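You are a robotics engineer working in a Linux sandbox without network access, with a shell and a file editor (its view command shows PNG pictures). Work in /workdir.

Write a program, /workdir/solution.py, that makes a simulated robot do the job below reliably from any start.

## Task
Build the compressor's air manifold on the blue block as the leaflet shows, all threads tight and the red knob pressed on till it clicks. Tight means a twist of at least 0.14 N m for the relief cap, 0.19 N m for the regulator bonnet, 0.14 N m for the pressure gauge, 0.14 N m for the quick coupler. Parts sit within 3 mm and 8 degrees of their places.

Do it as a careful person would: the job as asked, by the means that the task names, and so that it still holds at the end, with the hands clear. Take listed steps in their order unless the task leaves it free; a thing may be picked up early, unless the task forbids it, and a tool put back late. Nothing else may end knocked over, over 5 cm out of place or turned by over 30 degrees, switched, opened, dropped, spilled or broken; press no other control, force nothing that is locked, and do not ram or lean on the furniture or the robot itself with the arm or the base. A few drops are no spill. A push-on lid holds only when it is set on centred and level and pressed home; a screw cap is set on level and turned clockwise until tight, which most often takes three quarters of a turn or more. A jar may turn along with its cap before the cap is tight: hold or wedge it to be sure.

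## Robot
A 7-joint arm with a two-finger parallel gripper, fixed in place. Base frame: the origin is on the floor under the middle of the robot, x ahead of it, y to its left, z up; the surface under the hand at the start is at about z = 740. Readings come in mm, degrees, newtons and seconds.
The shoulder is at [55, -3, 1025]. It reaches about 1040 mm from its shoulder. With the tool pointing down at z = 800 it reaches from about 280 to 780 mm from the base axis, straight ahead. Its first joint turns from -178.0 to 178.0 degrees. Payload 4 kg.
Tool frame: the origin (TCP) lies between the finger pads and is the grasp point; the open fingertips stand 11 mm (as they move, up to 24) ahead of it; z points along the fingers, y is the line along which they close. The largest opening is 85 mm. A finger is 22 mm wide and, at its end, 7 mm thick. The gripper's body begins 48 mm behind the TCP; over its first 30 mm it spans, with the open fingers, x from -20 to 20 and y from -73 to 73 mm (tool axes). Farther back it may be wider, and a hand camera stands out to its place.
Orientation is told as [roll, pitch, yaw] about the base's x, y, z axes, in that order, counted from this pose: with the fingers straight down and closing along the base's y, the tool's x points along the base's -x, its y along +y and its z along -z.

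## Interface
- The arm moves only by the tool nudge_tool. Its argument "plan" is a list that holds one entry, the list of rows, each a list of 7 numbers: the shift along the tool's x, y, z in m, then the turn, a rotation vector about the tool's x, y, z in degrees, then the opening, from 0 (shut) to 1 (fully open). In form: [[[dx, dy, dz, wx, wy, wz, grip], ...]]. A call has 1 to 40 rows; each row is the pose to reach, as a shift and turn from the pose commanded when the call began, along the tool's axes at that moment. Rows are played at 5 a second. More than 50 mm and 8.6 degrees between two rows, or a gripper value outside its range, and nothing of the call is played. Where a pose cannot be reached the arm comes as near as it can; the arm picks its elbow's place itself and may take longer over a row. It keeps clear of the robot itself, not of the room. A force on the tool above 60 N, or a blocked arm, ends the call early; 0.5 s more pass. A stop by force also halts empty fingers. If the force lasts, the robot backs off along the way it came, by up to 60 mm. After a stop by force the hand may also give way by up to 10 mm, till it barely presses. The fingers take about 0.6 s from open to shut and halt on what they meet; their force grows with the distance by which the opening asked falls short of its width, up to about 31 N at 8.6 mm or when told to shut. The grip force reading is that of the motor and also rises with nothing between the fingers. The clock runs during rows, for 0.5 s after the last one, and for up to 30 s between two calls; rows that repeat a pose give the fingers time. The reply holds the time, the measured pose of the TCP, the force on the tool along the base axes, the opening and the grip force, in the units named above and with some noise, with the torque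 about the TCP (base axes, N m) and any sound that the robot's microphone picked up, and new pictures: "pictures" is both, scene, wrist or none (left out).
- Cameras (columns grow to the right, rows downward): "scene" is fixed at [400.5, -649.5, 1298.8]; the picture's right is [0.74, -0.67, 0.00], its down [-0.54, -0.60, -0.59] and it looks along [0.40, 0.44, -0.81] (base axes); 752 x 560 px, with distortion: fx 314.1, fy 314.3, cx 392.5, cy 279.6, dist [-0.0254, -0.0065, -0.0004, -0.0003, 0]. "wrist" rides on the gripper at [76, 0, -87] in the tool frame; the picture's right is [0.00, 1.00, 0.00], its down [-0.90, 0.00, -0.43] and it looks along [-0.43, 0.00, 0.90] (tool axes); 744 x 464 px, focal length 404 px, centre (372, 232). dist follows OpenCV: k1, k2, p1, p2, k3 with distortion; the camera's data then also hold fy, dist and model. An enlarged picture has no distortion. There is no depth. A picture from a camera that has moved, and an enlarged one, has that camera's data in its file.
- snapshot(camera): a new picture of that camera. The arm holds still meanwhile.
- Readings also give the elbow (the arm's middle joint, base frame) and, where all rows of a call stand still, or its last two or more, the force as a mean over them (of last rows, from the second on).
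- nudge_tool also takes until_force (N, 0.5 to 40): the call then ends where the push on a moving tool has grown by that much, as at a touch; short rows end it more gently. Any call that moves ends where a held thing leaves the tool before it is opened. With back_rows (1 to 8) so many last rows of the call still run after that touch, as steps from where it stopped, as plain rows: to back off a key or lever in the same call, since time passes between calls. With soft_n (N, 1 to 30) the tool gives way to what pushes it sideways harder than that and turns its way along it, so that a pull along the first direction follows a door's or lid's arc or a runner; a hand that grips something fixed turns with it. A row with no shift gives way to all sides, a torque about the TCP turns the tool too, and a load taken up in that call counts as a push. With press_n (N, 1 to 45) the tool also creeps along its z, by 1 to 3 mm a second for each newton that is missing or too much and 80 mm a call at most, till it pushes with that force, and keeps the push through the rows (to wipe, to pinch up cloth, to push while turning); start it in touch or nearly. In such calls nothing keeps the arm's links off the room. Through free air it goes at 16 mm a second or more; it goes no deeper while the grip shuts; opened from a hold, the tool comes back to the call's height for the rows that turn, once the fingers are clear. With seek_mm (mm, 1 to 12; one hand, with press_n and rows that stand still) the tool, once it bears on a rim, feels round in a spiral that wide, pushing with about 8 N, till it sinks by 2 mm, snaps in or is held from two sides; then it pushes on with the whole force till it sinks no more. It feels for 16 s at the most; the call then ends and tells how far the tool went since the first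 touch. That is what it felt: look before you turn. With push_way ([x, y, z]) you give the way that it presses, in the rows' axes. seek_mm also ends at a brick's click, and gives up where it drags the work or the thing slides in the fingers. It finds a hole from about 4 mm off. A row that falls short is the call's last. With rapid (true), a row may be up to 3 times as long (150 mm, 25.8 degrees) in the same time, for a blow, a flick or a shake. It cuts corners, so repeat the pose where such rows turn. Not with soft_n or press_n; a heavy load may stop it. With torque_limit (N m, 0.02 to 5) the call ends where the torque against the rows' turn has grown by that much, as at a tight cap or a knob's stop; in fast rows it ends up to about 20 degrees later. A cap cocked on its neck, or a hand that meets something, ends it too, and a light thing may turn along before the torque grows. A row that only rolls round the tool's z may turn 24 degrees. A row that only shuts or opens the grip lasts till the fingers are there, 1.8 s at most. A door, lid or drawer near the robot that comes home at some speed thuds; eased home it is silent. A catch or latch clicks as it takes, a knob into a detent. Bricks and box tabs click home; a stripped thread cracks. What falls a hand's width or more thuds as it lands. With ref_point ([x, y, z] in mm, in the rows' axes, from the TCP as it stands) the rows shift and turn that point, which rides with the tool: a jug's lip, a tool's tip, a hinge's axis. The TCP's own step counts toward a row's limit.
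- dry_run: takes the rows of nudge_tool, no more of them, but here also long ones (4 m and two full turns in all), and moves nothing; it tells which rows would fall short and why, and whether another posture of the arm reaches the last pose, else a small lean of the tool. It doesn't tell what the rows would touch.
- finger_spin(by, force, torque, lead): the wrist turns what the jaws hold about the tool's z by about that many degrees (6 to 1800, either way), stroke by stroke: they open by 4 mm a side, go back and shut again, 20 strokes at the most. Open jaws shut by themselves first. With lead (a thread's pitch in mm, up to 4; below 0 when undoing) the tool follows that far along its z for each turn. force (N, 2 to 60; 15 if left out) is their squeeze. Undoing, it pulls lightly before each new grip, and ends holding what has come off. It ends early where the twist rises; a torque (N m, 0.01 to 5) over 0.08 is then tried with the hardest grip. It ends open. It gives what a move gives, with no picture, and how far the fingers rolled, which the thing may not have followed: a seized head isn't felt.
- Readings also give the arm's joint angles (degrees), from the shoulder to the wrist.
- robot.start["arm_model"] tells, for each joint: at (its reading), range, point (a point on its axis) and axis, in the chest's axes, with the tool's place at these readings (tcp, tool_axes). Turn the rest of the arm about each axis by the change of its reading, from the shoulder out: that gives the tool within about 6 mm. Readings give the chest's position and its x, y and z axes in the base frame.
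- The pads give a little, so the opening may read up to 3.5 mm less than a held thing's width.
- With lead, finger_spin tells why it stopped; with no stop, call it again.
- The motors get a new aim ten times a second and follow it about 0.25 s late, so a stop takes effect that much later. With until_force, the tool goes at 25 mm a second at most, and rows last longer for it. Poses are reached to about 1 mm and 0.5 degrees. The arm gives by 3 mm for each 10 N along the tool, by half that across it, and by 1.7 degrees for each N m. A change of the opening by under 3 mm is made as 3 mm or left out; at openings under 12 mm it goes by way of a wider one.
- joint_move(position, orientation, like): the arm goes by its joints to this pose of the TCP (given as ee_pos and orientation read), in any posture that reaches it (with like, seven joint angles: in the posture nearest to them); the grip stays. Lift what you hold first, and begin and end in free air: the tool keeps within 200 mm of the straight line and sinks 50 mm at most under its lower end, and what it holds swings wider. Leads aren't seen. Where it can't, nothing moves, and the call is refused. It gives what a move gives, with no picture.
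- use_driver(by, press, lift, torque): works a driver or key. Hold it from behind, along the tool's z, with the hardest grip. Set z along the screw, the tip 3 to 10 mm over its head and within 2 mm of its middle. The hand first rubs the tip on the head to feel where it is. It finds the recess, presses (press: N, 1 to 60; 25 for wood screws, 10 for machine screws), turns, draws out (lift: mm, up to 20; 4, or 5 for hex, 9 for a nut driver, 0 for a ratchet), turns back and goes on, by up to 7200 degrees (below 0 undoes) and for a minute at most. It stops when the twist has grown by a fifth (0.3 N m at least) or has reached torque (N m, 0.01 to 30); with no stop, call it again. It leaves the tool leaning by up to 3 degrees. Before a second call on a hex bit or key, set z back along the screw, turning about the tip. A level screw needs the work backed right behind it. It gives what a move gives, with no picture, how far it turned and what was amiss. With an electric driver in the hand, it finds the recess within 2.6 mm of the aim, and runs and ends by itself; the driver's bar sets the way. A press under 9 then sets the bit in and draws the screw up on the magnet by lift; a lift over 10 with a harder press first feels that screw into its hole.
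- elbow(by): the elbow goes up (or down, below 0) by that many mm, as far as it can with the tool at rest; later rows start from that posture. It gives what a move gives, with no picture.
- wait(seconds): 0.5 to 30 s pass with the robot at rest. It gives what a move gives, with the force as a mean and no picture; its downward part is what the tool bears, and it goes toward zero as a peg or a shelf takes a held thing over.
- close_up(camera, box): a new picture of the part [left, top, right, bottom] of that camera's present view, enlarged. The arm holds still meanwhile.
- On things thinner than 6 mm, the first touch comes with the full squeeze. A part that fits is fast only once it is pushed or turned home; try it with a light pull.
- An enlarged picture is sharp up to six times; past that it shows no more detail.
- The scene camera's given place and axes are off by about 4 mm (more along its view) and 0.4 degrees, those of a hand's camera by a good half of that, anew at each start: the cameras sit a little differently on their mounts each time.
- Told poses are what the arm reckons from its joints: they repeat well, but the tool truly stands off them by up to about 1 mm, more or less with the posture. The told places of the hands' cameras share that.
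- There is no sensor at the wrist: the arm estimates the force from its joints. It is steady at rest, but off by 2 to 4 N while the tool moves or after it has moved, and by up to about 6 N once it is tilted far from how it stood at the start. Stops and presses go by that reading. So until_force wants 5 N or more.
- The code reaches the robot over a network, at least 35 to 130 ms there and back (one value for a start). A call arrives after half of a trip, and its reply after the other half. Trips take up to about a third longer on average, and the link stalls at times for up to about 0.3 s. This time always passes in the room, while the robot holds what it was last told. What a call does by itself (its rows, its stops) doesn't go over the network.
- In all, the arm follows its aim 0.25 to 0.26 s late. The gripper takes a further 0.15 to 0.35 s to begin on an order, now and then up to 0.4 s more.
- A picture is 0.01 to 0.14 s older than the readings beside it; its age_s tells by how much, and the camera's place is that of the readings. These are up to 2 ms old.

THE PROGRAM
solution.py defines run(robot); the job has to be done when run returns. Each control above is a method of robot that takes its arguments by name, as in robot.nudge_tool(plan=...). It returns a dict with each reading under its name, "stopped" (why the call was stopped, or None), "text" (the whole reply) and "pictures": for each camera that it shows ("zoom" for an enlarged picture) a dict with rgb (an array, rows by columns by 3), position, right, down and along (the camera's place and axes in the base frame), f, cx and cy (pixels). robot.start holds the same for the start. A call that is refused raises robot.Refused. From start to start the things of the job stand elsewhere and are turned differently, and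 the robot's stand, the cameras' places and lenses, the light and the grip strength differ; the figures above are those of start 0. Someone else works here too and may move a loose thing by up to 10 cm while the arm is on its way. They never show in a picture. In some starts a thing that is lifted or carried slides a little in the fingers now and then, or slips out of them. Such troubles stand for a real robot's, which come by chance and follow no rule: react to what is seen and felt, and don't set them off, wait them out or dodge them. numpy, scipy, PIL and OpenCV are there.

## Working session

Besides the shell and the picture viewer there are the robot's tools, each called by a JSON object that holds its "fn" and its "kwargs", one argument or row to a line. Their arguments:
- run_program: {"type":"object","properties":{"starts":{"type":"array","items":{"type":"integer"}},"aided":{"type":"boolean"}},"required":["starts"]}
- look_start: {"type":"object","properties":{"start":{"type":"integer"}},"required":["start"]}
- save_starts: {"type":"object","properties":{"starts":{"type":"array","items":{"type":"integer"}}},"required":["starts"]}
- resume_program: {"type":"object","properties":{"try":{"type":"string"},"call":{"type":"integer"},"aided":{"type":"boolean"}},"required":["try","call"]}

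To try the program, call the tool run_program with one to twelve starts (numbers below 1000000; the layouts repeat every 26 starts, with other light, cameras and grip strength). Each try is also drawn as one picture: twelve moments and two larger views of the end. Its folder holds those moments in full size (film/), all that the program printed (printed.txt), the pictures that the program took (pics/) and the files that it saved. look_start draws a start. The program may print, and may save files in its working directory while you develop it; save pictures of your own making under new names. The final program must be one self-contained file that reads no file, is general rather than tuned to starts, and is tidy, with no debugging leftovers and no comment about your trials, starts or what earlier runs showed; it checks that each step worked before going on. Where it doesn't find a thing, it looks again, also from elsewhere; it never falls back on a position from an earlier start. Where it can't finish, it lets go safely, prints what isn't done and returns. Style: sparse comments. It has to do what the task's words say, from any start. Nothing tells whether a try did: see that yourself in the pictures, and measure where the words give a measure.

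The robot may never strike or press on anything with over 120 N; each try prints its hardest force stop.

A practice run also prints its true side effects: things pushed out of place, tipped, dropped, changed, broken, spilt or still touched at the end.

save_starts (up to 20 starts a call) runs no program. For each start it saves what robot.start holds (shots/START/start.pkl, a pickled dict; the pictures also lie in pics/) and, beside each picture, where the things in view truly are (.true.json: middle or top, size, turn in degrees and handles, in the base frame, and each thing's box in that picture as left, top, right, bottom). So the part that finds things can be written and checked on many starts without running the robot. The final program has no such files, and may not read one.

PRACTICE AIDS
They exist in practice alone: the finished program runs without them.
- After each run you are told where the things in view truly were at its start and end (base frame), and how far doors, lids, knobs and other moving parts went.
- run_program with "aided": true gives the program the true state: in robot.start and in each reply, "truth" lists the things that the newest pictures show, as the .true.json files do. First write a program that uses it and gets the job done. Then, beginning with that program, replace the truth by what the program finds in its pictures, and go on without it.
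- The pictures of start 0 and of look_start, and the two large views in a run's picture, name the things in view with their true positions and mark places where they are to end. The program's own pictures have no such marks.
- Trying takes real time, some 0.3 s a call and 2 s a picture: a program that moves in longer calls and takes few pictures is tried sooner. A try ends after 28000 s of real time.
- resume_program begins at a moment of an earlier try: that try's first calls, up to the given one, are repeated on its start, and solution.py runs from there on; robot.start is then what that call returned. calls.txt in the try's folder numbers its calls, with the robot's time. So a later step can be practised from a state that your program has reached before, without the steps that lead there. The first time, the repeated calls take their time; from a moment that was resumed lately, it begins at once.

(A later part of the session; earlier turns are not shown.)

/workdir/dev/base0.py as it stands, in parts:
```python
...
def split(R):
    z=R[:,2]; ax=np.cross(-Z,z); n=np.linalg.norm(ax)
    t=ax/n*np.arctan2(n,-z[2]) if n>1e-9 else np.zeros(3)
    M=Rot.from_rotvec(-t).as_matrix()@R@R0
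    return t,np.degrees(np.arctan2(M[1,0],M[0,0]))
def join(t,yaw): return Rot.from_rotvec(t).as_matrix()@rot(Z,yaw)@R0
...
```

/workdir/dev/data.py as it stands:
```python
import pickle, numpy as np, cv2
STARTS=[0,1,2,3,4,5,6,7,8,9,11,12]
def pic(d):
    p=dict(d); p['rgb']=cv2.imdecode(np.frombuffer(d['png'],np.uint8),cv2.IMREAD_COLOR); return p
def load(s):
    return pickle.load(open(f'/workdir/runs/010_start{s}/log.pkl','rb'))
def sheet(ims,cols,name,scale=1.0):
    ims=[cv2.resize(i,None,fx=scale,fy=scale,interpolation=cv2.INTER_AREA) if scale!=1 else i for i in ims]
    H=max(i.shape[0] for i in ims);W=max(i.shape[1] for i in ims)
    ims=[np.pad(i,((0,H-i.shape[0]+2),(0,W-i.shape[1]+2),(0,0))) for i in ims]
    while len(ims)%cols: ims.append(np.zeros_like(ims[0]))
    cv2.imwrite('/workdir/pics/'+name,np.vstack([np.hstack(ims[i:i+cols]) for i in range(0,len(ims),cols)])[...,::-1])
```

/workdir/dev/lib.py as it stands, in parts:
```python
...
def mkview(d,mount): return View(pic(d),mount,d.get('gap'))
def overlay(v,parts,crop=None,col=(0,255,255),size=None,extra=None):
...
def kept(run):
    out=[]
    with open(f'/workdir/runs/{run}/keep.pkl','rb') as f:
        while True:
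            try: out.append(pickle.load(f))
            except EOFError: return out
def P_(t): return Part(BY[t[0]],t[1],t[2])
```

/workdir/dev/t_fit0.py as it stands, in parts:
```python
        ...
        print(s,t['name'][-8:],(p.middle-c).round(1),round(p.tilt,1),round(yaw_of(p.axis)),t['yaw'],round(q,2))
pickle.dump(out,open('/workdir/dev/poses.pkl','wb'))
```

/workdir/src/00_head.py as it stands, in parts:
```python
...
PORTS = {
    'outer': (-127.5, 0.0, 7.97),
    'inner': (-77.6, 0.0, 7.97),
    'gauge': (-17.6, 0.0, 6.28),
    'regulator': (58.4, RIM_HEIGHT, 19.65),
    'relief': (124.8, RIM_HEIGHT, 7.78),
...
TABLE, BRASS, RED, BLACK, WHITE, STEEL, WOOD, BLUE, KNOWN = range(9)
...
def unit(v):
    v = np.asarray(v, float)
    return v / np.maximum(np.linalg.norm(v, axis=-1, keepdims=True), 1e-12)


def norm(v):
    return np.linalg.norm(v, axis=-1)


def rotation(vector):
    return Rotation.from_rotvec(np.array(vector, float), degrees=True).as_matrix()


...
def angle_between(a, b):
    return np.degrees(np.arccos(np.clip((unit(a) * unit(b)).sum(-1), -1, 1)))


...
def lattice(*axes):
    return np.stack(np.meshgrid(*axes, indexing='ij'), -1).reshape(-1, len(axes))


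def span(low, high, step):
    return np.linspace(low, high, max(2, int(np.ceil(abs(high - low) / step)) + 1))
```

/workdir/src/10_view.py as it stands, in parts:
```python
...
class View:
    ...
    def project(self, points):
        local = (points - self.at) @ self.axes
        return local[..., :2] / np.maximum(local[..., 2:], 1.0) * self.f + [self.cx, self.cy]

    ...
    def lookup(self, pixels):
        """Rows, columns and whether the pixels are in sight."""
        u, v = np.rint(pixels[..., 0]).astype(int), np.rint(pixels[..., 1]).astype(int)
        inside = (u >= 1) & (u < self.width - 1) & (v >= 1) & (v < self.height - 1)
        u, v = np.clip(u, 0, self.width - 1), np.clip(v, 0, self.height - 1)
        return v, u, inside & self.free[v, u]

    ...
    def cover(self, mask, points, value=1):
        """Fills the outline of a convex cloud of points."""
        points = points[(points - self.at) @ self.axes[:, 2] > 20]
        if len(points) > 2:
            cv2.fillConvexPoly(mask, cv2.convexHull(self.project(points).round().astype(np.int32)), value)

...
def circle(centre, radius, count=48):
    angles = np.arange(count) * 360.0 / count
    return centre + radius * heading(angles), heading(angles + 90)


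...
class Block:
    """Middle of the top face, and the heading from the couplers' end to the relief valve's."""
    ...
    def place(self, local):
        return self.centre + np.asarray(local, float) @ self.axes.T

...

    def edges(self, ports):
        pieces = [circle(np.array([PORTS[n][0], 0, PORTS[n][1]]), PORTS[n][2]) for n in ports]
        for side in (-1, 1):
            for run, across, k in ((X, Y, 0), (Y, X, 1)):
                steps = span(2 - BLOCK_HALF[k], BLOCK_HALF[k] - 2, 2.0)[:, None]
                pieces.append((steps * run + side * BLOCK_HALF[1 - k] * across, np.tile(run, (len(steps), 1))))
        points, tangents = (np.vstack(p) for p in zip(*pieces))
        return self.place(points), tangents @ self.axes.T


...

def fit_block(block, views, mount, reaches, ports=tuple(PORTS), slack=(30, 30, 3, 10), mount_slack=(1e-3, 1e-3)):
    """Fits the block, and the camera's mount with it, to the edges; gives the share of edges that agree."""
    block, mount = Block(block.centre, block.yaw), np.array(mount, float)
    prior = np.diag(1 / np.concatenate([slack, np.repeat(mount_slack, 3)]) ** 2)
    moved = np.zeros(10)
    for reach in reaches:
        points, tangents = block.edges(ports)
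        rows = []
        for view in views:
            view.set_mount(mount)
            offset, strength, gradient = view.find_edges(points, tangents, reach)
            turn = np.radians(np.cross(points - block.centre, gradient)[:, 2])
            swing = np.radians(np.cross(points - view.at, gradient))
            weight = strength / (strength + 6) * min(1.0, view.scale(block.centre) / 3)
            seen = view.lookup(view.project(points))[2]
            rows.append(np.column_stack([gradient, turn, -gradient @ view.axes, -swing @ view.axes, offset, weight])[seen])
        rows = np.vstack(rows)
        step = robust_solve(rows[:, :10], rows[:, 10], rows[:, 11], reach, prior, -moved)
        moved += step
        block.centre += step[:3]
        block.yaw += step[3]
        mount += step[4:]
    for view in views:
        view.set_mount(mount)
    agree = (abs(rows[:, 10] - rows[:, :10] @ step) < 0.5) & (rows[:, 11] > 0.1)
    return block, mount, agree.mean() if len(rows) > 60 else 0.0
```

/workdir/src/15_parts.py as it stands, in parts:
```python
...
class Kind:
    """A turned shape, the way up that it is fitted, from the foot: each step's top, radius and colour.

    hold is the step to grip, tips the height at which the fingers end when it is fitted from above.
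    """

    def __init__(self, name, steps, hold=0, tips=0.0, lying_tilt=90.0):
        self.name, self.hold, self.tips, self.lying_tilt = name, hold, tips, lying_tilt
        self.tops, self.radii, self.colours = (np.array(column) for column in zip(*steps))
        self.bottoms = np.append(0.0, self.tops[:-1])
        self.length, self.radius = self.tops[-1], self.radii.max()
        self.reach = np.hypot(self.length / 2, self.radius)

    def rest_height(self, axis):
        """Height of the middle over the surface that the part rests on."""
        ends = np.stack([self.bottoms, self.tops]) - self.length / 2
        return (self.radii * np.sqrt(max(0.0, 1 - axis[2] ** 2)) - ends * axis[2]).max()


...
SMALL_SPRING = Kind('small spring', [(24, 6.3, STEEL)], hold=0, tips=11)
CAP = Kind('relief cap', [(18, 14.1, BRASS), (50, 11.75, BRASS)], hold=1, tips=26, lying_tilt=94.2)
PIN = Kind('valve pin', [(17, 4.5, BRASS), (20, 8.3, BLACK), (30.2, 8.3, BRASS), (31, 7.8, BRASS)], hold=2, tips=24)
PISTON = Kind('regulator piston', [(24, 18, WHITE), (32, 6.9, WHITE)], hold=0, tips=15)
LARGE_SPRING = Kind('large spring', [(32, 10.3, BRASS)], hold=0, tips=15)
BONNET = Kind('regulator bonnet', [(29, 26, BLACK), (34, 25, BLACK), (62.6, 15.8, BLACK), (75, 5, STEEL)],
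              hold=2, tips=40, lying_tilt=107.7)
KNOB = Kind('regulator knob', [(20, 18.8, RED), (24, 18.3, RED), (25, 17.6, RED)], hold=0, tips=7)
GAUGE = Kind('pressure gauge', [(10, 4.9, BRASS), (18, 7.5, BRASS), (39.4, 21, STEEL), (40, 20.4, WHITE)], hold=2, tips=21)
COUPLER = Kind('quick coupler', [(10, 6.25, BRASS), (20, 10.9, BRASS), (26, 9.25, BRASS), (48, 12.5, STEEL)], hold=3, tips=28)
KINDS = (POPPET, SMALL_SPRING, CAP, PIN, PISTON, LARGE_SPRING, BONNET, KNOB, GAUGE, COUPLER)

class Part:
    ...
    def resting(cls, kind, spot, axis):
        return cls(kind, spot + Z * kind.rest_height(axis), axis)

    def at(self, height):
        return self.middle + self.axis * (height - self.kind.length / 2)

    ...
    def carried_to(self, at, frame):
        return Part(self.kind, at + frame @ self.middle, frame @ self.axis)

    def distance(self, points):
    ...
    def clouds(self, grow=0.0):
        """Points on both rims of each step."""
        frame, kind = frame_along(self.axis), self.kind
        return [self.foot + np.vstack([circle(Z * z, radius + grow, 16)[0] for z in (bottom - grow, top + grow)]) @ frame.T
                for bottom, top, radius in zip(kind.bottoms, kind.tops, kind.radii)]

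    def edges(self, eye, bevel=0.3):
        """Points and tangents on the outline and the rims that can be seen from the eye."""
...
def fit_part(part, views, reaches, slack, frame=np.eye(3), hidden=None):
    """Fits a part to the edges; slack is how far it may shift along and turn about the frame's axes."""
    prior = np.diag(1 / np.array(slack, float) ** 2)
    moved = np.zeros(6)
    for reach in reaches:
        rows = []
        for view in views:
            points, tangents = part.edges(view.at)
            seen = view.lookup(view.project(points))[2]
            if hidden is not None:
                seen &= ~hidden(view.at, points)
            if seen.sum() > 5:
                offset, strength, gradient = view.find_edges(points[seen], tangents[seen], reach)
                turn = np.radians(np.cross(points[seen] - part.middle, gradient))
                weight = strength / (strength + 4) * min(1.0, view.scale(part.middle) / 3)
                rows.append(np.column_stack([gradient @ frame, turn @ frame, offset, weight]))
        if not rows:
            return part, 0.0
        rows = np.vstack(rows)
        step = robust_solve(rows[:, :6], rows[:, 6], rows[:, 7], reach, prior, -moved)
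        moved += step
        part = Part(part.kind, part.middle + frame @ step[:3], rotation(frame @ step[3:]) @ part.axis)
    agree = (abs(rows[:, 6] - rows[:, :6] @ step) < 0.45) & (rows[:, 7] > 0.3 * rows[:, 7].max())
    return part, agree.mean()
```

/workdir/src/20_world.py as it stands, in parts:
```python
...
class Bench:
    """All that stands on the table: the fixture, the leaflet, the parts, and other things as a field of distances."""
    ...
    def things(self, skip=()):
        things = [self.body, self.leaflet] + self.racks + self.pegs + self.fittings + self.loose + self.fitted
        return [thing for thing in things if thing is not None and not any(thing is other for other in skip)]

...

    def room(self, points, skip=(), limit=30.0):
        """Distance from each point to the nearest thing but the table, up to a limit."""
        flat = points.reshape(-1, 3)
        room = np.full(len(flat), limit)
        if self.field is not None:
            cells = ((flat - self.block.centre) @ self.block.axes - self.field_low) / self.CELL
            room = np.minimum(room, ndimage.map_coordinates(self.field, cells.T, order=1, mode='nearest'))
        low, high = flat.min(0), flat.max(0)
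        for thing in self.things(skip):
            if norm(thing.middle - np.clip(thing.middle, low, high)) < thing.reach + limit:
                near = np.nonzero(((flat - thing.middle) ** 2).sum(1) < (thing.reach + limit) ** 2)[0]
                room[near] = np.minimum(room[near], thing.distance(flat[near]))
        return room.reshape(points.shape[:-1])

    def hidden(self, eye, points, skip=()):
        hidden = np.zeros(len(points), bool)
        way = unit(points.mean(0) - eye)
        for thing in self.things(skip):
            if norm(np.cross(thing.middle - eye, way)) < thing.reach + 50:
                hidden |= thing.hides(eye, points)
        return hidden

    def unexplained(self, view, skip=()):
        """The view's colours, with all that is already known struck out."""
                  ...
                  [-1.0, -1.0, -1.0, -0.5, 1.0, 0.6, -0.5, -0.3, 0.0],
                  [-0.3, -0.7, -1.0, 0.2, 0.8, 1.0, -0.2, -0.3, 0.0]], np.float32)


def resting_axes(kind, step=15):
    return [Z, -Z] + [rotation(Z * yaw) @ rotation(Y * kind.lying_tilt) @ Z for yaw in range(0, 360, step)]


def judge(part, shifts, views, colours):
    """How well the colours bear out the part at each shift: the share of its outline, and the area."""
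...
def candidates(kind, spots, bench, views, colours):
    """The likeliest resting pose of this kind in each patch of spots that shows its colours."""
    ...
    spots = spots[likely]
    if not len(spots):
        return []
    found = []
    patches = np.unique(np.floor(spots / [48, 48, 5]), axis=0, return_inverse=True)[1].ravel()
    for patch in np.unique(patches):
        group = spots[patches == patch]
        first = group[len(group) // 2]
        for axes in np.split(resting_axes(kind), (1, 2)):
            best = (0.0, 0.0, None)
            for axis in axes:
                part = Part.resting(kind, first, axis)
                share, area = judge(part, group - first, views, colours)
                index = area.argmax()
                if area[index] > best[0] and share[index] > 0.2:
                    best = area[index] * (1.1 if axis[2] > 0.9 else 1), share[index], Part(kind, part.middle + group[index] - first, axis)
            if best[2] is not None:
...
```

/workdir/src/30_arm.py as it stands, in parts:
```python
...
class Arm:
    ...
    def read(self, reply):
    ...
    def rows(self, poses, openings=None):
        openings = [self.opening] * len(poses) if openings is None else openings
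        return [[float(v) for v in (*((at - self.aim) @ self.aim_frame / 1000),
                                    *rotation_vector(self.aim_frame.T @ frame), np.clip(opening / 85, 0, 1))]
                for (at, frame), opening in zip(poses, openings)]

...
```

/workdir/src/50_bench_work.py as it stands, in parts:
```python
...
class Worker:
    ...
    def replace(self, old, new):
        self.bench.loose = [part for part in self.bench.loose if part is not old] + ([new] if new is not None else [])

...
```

```bash
cd /workdir && for r in 016_start5; do grep -E "^ *[0-9.]+ " runs/$r/log.txt | grep -v " t: \|still" | cut -c1-110 | awk '/turn/{n++; if(n>3 && n<14) next} {print}' | head -42; grep -i "heard\|crack" runs/$r/log.txt; done
```

```text
   0.0 start 815.5 [2.5 1.6 1.8] [-0.38  0.52  0.29] 42.2 42.4 [  1.9  45.7  -5.9  82.9   5.9  51.5 -54.6]
 632.4 turn 85 85 dz -0.3 t0 0.28 815.2 [ 5.5 -0.7  3.2] [0.24 0.75 0.21] 42.2 42.7 False
 640.4 turn 90 175 dz -0.3 t0 0.16 815.3 [2.6 0.8 5.9] [0.01 0.46 0.27] 41.4 43.2 False
 649.8 turn 90 265 dz -0.3 t0 0.18 815.1 [1.5 0.8 3.8] [-0.06  0.22  0.3 ] 41.4 42.7 False
 748.2 turn 90 1254 dz -0.3 t0 0.1 811.6 [4.4 0.6 2.4] [0.05 0.79 0.03] 41.4 42.2 False
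 757.4 turn 90 1344 dz -0.2 t0 0.17 811.6 [1.1 0.5 2.9] [0.08 0.28 0.3 ] 41.4 42.0 False
 765.8 turn 90 1434 dz -0.2 t0 0.17 811.9 [2.7 0.4 3.6] [0.09 0.44 0.38] 41.4 42.4 False
 773.4    ! nudge_tool 102 stopped in row 2: the torque grew by the amount asked; the commanded pose is now th
 773.4 turn 14 1448 dz -0.3 t0 0.32 811.7 [0.9 1.2 0.7] [-0.33  0.37 -0.09] 42.2 43.0 True
 778.1   twist 0.1 811.7 [ 0.4 -2.5  0.2] [-0.2   0.11  0.25] 42.2 43.0
 779.2   twist 1.2 811.7 [ 0.6 -2.6  0.9] [-0.18  0.21  0.41] 42.2 42.0
 780.4   twist 1.0 811.7 [ 0.6 -2.9  0.9] [-0.21  0.18  0.39] 42.2 42.7
 781.5   twist 1.1 811.7 [ 0.4 -3.5  0.1] [-0.01  0.14  0.33] 42.2 42.2
 782.7   twist 0.6 811.7 [ 0.8 -2.8 -0.3] [-0.15  0.1   0.34] 42.2 42.0
 783.9   twist 1.1 811.7 [ 0.8 -3.2  0.5] [-0.1   0.13  0.38] 42.2 43.3
 785.0   twist 1.0 811.7 [ 0.3 -2.3  1.9] [-0.18  0.07  0.48] 42.2 43.0
 786.2   twist 0.7 811.7 [-0.2 -2.9  2. ] [-0.06  0.04  0.85] 42.2 42.5
 787.4   twist 0.4 811.7 [ 0.7 -2.4  0.8] [-0.27  0.3   1.02] 42.2 42.5
 788.5   twist 1.3 811.7 [-0.4 -2.3  0.7] [-0.02  0.08  0.93] 42.2 43.0
 789.7   twist 10.5 811.7 [1.  0.6 0.7] [-0.23  0.32  0.58] 41.4 42.2
 790.9   twist 9.4 812.0 [0.3 0.  1. ] [-0.09  0.38  0.99] 42.2 42.7
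 792.2   twist 10.7 812.0 [1.5 1.3 1.8] [-0.28  0.47  0.54] 41.4 42.8
 800.1    ! nudge_tool 124 stopped in row 2: the torque grew by the amount asked; the commanded pose is now th
 800.1 turn 3 1480 dz 0.0 t0 -0.16 816.2 [-1.3 -1.8  1. ] [0.86 0.6  0.13] 41.4 42.1 True
 804.7   twist 1.0 816.1 [-2.6  0.7  1.2] [0.56 0.4  0.3 ] 41.4 42.2
 805.9   twist 0.7 816.1 [-3.   0.4  0.4] [0.02 0.3  0.07] 41.4 41.8
 807.0   twist 1.0 816.2 [-2.3  0.9  1.1] [0.72 0.32 0.13] 41.4 42.2
 808.2   twist 1.01 816.1 [-2.2  0.6  1.1] [-0.22  0.09  0.48] 41.4 42.1
 809.4   twist 0.29 816.1 [-2.7 -0.1  0.6] [0.1  0.45 0.52] 41.4 42.4
 810.5   twist 0.2 816.1 [-3.  -0.8  1. ] [-0.11  0.32  1.18] 41.4 42.6
 811.7   twist 0.59 816.1 [-3.9 -0.   2.1] [0.2  0.25 0.94] 42.2 42.8
 812.8   twist 0.9 816.1 [-4.1 -1.   1.6] [ 0.16 -0.03  1.43] 42.2 42.9
 814.0   twist 1.41 816.1 [-5.3 -0.6  1.8] [0.29 0.06 1.19] 42.2 42.7
 815.1   twist 1.1 816.1 [-3.  -0.5  1.7] [0.   0.12 1.17] 42.2 43.0
 816.3   twist 10.8 815.9 [0.8 0.5 0.1] [-0.33  0.47  0.55] 42.2 43.1
 817.5   twist 9.2 815.9 [ 0.5 -0.6  0.8] [-0.36  0.57  1.15] 41.4 42.8
 818.6   twist 11.0 815.8 [ 0.7 -1.4 -0.2] [-0.26  0.33  0.84] 42.2 42.8
 820.0 open 815.9 [ 0.9  0.1 -0.4] [0.05 0.36 0.05] 50.5 0.1
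 821.0 [(' gauge', [767.0, 807.0], 0)]
```

```bash
cd /workdir && cat > dev/v_rec.py <<'E'
import sys; sys.path.insert(0,'dev')
from lib import *
def sheet(ims,cols,out='pics/a.png'):
    h,w=ims[0].shape[:2]; ims=ims+[np.zeros_like(ims[0])]*(-len(ims)%cols)
    cv2.imwrite(out,np.vstack([np.hstack(ims[i:i+cols]) for i in range(0,len(ims),cols)])[...,::-1])
if __name__=='__main__':
  ims=[]
  for a in sys.argv[1:]:
    run,sel=a.split(':'); K=[k for k in kept(run) if k['tag']=='recognise']
    for t in sel.split(','):
        k=min(K,key=lambda k:abs(k['t']-float(t))); v=mkview(k['views'][0],k['mount'])
        im=overlay(v,[P_(k['part'])],col=(255,0,255))
        if k['found']: v.rgb=im; im=overlay(v,[P_(k['found'])])
        print(run,k['t'],k['part'][0],k['part'][1].round(1),k['found'] and k['found'][1].round(1),[t['centre'] for t in k['truth'] if t['name']==k['part'][0]])
        ims.append(cv2.resize(im,(496,309),interpolation=cv2.INTER_AREA))
  sheet(ims,min(2,len(ims)))
E
python3 dev/v_rec.py 012_start1:102,132.9,140.8,637.3
```

```text
012_start1 102.0 small spring [ 259.2 -479.5  747.3] None [[532.0, -473.0, 776.0]]
012_start1 132.9 small spring [ 532.9 -473.7  777. ] [ 528.2 -469.3  753. ] [[532.0, -473.0, 776.0]]
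012_start1 140.8 small spring [ 528.2 -469.3  753. ] [ 533.4 -474.1  777. ] [[532.0, -473.0, 776.0]]
012_start1 637.3 pressure gauge [ 205.8 -599.9  762. ] [ 199.  -586.3  761. ] [[195.0, -584.0, 760.0]]
```

View /workdir/pics/a.png

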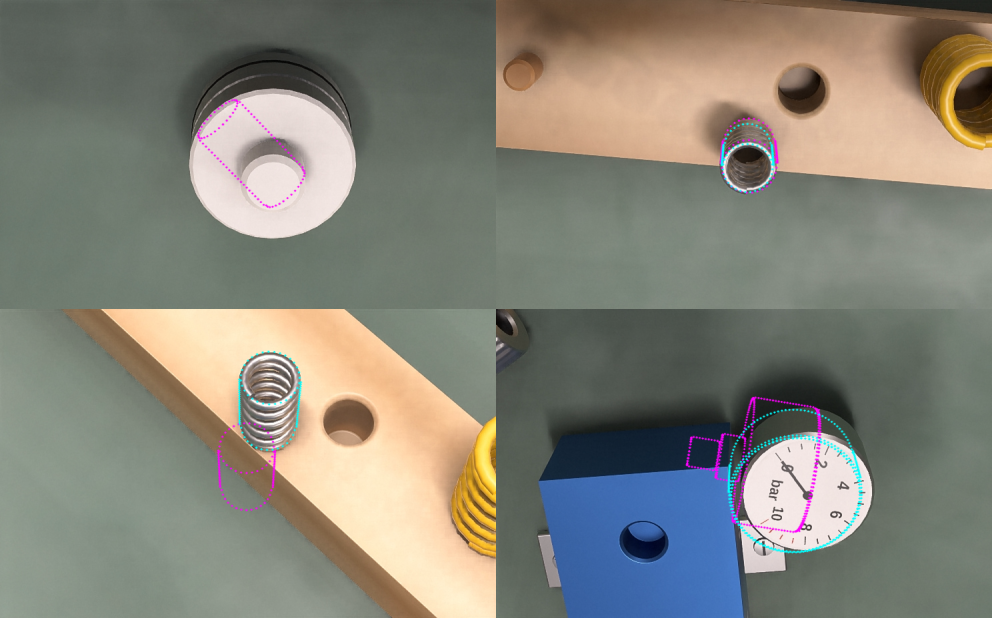

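```bash
cd /workdir && cat dev/t_find.py dev/data.py dev/t_plan.py; grep -n "sheet" dev/*.py | head -5
```

```text
from lib import *
import time
P=pickle.load(open('poses.pkl','rb'))
for s in (map(int,sys.argv[1:]) if sys.argv[1:] else STARTS):
    L=load(s); V=[mkview(d,L['mount']) for d in L['survey']]; B=Block(*L['block'])
    t0=time.time(); W=Bench(B,V); t1=time.time()
    spots=B.place(lattice(span(-430,430,3),span(-300,260,3),(0,)))
    F=find_parts(list(KINDS)+[COUPLER],spots,W,V); t2=time.time()
    print('start',s,len(F),'%.1f %.1f'%(t1-t0,t2-t1),None if W.leaflet is None else ((W.leaflet.corners[[0,3]]-B.centre)@B.axes)[:,:2].round().tolist())
    o=[]
    for p in F:
        n,m,a=min([x for x in P[s] if x[0]==p.kind.name],key=lambda x:norm(x[1]-p.middle))
        e,g=norm(m-p.middle),angle_between(a,p.axis)
        o.append('%s %.2f'%(n[-6:],p.share)+(' BAD(%.0f,%.0f)'%(e,g) if e>4 or g>15 else ''))
    print('   ',' | '.join(o))
import pickle, numpy as np, cv2
STARTS=[0,1,2,3,4,5,6,7,8,9,11,12]
def pic(d):
    p=dict(d); p['rgb']=cv2.imdecode(np.frombuffer(d['png'],np.uint8),cv2.IMREAD_COLOR); return p
def load(s):
    return pickle.load(open(f'/workdir/runs/010_start{s}/log.pkl','rb'))
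def sheet(ims,cols,name,scale=1.0):
    ims=[cv2.resize(i,None,fx=scale,fy=scale,interpolation=cv2.INTER_AREA) if scale!=1 else i for i in ims]
    H=max(i.shape[0] for i in ims);W=max(i.shape[1] for i in ims)
    ims=[np.pad(i,((0,H-i.shape[0]+2),(0,W-i.shape[1]+2),(0,0))) for i in ims]
    while len(ims)%cols: ims.append(np.zeros_like(ims[0]))
    cv2.imwrite('/workdir/pics/'+name,np.vstack([np.hstack(ims[i:i+cols]) for i in range(0,len(ims),cols)])[...,::-1])
from lib import *
import time
P=pickle.load(open('poses.pkl','rb'))
class FakeRobot: pass
def world(s):
    L=load(s); V=[mkview(d,L['mount']) for d in L['survey']]; B=Block(*L['block']); W=Bench(B,V)
    W.loose=[Part(BY[n],m,a) for n,m,a in P[s]]
    for p in W.loose:
        if p.kind is BONNET and s in (7,11): p.axis=rotation(Z*{7:70,11:-47}[s])@rotation(Y*107.7)@Z
    t0=time.time(); W.map_others(V)
    r=FakeRobot(); r.start=pickle.load(open(f'/workdir/shots/{s}/start.pkl','rb'))
    return W,Arm(r),V
if __name__=='__main__':
  ims=[]
  for s in (map(int,sys.argv[1:]) if sys.argv[1:] else STARTS):
    W,arm,V=world(s)
    print('start',s)
    h=(W.field<0).sum(2)*8
    ims.append(cv2.resize(cv2.applyColorMap(np.clip(h.T[:,::-1],0,255).astype(np.uint8),cv2.COLORMAP_TURBO),None,fx=3,fy=3,interpolation=0)[...,::-1])
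    for p in W.loose:
        t0=time.time(); res='NONE'
        stage=W.block.place([0,150,-36])
        up=Part.standing(p.kind,stage)
        ly=Part.resting(p.kind,stage,rotation(Z*W.block.yaw)@rotation(Y*p.kind.lying_tilt)@Z)
        others=[o for o in W.loose if norm(o.middle-stage)<120]
        tiers=[('final',top_grasps(p),up)] if p.tilt<10 else []
        tiers+=[('up',side_grasps(p,0),up),('lie',side_grasps(p,p.kind.lying_tilt)+end_grasps(p),ly)]
        for name,ch,tg in tiers:
            for n,g in enumerate(grasps(p,ch,W,arm)):
                pl=placing(g,tg,W,arm,[p]+others)
                if pl: res='%s c%.1f w%.0f n%d lean%.0f th%.0f op+%.0f cl%.1f'%(name,g.cost,g.width,n,angle_between(g.frame[:,2],-Z),angle_between(g.held.axis,-Z),g.opening-g.width,clearance(W,g.at,g.frame,g.opening,[p])); break
                if n>30: break
            if res!='NONE': break
        if res=='NONE' or g.cost>4.5 or n>0 or time.time()-t0>3: print('   ',p.kind.name[-8:],round(p.tilt),res,'%.1fs'%(time.time()-t0))
  sheet(ims,3,'a.png')
dev/data.py:7:def sheet(ims,cols,name,scale=1.0):
dev/t_col.py:35:sheet(ims,4,'a.png')
dev/t_lab.py:6:sheet(ims,3,'a.png',.75)
dev/t_leaf.py:13:sheet(ims,2,'a.png')
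dev/t_map.py:12:sheet(ims,2,'a.png')
```

```bash
cd /workdir && cp -r src /tmp/src_before_job && python3 - <<'E'
import re
def sub(path, old, new, count=1):
    s=open(path).read(); assert old in s, (path, old[:60]); open(path,'w').write(s.replace(old,new,count))

# parts
p='src/15_parts.py'
sub(p,'''    hold is the step to grip, tips the height at which the fingers end when it is fitted from above.
    """

    def __init__(self, name, steps, hold=0, tips=0.0, lying_tilt=90.0):
        self.name, self.hold, self.tips, self.lying_tilt = name, hold, tips, lying_tilt
''','''    hold is the step to grip, tips the height at which the fingers end when it is fitted, tilts the ways it can lie.
    """

    def __init__(self, name, steps, hold=0, tips=0.0, tilts=(90.0,)):
        self.name, self.hold, self.tips, self.tilts = name, hold, tips, tilts
''')
sub(p,'''self.length, self.radius = self.tops[-1], self.radii.max()''','''self.length, self.radius, self.width = self.tops[-1], self.radii.max(), 2 * self.radii[hold]''')
sub(p,'lying_tilt=94.2','tilts=(94.2,)')
sub(p,'hold=0, tips=15)\nLARGE','hold=0, tips=15, tilts=(90, 144.2))\nLARGE')
sub(p,'tips=40, lying_tilt=107.7','tips=42, tilts=(107.7, 90)')
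sub(p,'''(40, 20.4, WHITE)], hold=2, tips=21)''','''(40, 20.4, WHITE)],
             hold=2, tips=21, tilts=(90, 48.2))''')
sub(p,'KNOB, GAUGE, COUPLER)','KNOB, GAUGE, COUPLER, COUPLER)')

# block fit with hidden edges
p='src/10_view.py'
sub(p,'''    def edges(self, ports):
        pieces = [circle(np.array([PORTS[n][0], 0, PORTS[n][1]]), PORTS[n][2]) for n in ports]''','''    def edges(self):
        pieces = [circle(np.array([along, 0, height]), radius) for along, height, radius in PORTS.values()]''')
sub(p,'''def fit_block(block, views, mount, reaches, ports=tuple(PORTS), slack=(30, 30, 3, 10), mount_slack=(1e-3, 1e-3)):''','''def fit_block(block, views, mount, reaches, slack=(30, 30, 3, 10), mount_slack=(1e-3, 1e-3), hidden=None):''')
sub(p,'block.edges(ports)','block.edges()')
sub(p,'''            seen = view.lookup(view.project(points))[2]
            rows.append(np.column_stack([gradient, turn,''','''            seen = view.lookup(view.project(points))[2]
            if hidden is not None:
                seen &= ~hidden(view.at, points)
            rows.append(np.column_stack([gradient, turn,''')

# world
p='src/20_world.py'
s=open(p).read()
s=s.replace('''        way = unit(points.mean(0) - eye)
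        for thing in self.things(skip):
            if norm(np.cross(thing.middle - eye, way)) < thing.reach + 50:
''','''        middle = points.mean(0)
        for thing in self.things(skip):
            if norm(np.cross(thing.middle - eye, unit(middle - eye))) < thing.reach + norm(points - middle).max():
''')
s=s.replace('''    def room(self, points''','''    def sunk(self, points):
        """Whether any point of each set lies inside the block or a rack."""
        return np.any([box.distance(points).min(-1) < 0 for box in self.racks + [self.body]], 0)

    def room(self, points''')
s=s.replace('''def resting_axes(kind, step=15):
    return [Z, -Z] + [rotation(Z * yaw) @ rotation(Y * kind.lying_tilt) @ Z for yaw in range(0, 360, step)]
''','''def lying_axis(tilt, yaw):
    return rotation(Z * yaw) @ rotation(Y * tilt) @ Z


def resting_axes(kind):
    """For each way that the kind can rest, the directions of its axis."""
    return [[Z], [-Z]] + [[lying_axis(tilt, yaw) for yaw in range(0, 360, 15)] for tilt in kind.tilts]
''')
i=s.index('        for axes in np.split(resting_axes')
s=s[:i]+'''        for axes in resting_axes(kind):
            best = (0.0, None)
            for axis in axes:
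                part = Part.resting(kind, first, axis)
                share, area = judge(part, group - first, views, colours)
                worth = share * area * (share > 0.2) * (1.2 if axis[2] > 0.9 else 1)
                if worth.max() > best[0]:
                    worth[bench.sunk(np.vstack(part.clouds(-2.5)) + (group - first)[:, None])] = 0
                    if worth.max() > best[0]:
                        best = worth.max(), Part(kind, part.middle + group[worth.argmax()] - first, axis)
            if best[1] is not None:
                found.append(best)
    return sorted(found, key=lambda entry: -entry[0])


def refine(part, bench, views, own=None, reaches=(3, 2, 1.5, 1, 0.7)):
    """Fits a resting part to the edges; own is its entry on the bench."""
    turn = 8 if 30 < part.tilt < 150 else 0.01
    return fit_part(part, views, reaches, (3, 3, 0.05, 0.05, 0.05, turn),
                    hidden=lambda eye, points: bench.hidden(eye, points, [own]))


def best_fit(guesses, bench, views, colours, own=None):
    """The guess that colours and edges bear out best, and its score (2 at the most)."""
    best, best_score = None, 0.0
    for guess in guesses:
        part, agree = refine(guess, bench, views, own)
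        score = judge(part, NO_SHIFT, views, colours)[0][0] + agree + 0.08 * (part.tilt < 10)
        if score > best_score:
            best, best_score = part, score
    return best, best_score


def recognise(part, bench, views):
    """The part's pose from closer views."""
    colours = [bench.unexplained(view, [part]) for view in views]
    spots = part.middle + lattice(span(-15, 15, 1.5), span(-15, 15, 1.5), (0,))
    guesses = [guess for _, guess in candidates(part.kind, spots, bench, views, colours)[:6]]
    return best_fit([part] + guesses, bench, views, colours, part)


def add_parts(kinds, spots, bench, views, mistakes=()):
    """Puts the wanted kinds on the bench, those that explain most of the pictures first."""
    colours = [bench.unexplained(view) for view in views]
    queue = [entry for kind in dict.fromkeys(kinds) for entry in candidates(kind, spots, bench, views, colours)
             if not any(old.kind is kind and norm(old.middle - entry[1].middle) < 8 for old in mistakes)]
    wanted = list(kinds)
    while queue and wanted:
        queue.sort(key=lambda entry: entry[0])
        worth, part = queue.pop()
        core = part.at(span(2, part.kind.length - 2, 3)[:, None])
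        if part.kind not in wanted or any(other.distance(core).min() < 1 for other in bench.loose):
            continue
        share, area = (value[0] for value in judge(part, NO_SHIFT, views, colours))
        if share > 0.3 and share * area < 0.75 * worth:
            queue.append((share * area, part))
        elif share > 0.3:
            rivals = [other for other_worth, other in queue[::-1] if other.kind is part.kind
                      and other_worth > 0.6 * worth and norm(other.middle - part.middle) < part.reach]
            part = best_fit([part] + rivals[:4], bench, views, colours)[0] or part
            wanted.remove(part.kind)
            bench.loose.append(part)
            for view, colour in zip(views, colours):
                for cloud in part.clouds(1.5):
                    view.cover(colour, cloud, KNOWN)
'''
s=s.replace('''def lying_axis(''','''NO_SHIFT = np.zeros((1, 3))


def lying_axis(''').replace(''', np.float32)


NO_SHIFT''',''', np.float32)
NO_SHIFT''')
open(p,'w').write(s)
E
cat > dev/t_find.py <<'E'
from lib import *
import time
P=pickle.load(open('/workdir/dev/poses.pkl','rb'))
for s in (map(int,sys.argv[1:]) if sys.argv[1:] else STARTS):
    L=load(s); V=[mkview(d,L['mount']) for d in L['survey']]; B=Block(*L['block'])
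    t0=time.time(); W=Bench(B,V); t1=time.time()
    spots=B.place(lattice(span(-430,430,3),span(-300,260,3),(0,)))
    add_parts(KINDS,spots,W,V); t2=time.time(); F=W.loose
    o=[]
    for p in F:
        n,m,a=min([x for x in P[s] if x[0]==p.kind.name],key=lambda x:norm(x[1]-p.middle))
        e,g=norm(m-p.middle),angle_between(a,p.axis)
        if e>3 or g>15: o.append('%s BAD(%.0f,%.0f) tilt %.0f'%(n[-6:],e,g,p.tilt))
    print('start',s,len(F),'%.1f %.1f'%(t1-t0,t2-t1),' | '.join(o))
E
mv src/50_bench_work.py /tmp/50_old.py; (python3 dev/t_find.py 0 1 2 3 4 5 > /tmp/a.txt 2>&1 &  python3 dev/t_find.py 6 7 8 9 11 12 > /tmp/b.txt 2>&1; wait); sleep 3; cat /tmp/a.txt /tmp/b.txt
```

```text
start 0 11 1.0 25.8 r knob BAD(0,180) tilt 180
start 1 11 1.0 27.5 r knob BAD(0,180) tilt 180
start 2 11 1.0 26.7 r knob BAD(1,180) tilt 180
start 3 11 1.0 23.4 r knob BAD(1,180) tilt 180
start 4 11 0.9 21.1 r knob BAD(1,180) tilt 180 | spring BAD(4,0) tilt 0
start 5 11 1.0 23.5 r knob BAD(1,180) tilt 180
start 6 11 1.0 29.7 r knob BAD(1,180) tilt 180
start 7 11 1.0 29.2 bonnet BAD(1,127) tilt 108 | r knob BAD(1,180) tilt 180
start 8 11 1.0 28.1 r knob BAD(1,180) tilt 180
start 9 11 0.9 23.5 bonnet BAD(3,6) tilt 108 | r knob BAD(1,180) tilt 180
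start 11 11 0.9 23.7 bonnet BAD(1,86) tilt 108
start 12 11 1.0 25.6 
```

```bash
cd /workdir && cat > /tmp/k.py <<'E'
import sys; sys.path.insert(0,'/workdir/dev')
from lib import *
ims=[]
for run in ('012_start1','012_start5'):
    K=kept(run)
    k=[k for k in K if k['tag']=='recognise' and 'knob' in k['part'][0]][0]; v=mkview(k['views'][0],k['mount']); p=P_(k['found'])
    ims+= [overlay(v,[p],crop=28,size=330)]
    k=[k for k in K if k['tag']=='in_hand' and 'knob' in k['held'][0]][-2]; v=mkview(k['view'],k['mount']); p=P_(k['seen']).carried_to(k['at'],k['frame'])
    ims+= [overlay(v,[p],crop=28,size=330)]
sheet(ims,4,'a.png')
E
python3 /tmp/k.py
```

```text
(no output)
```

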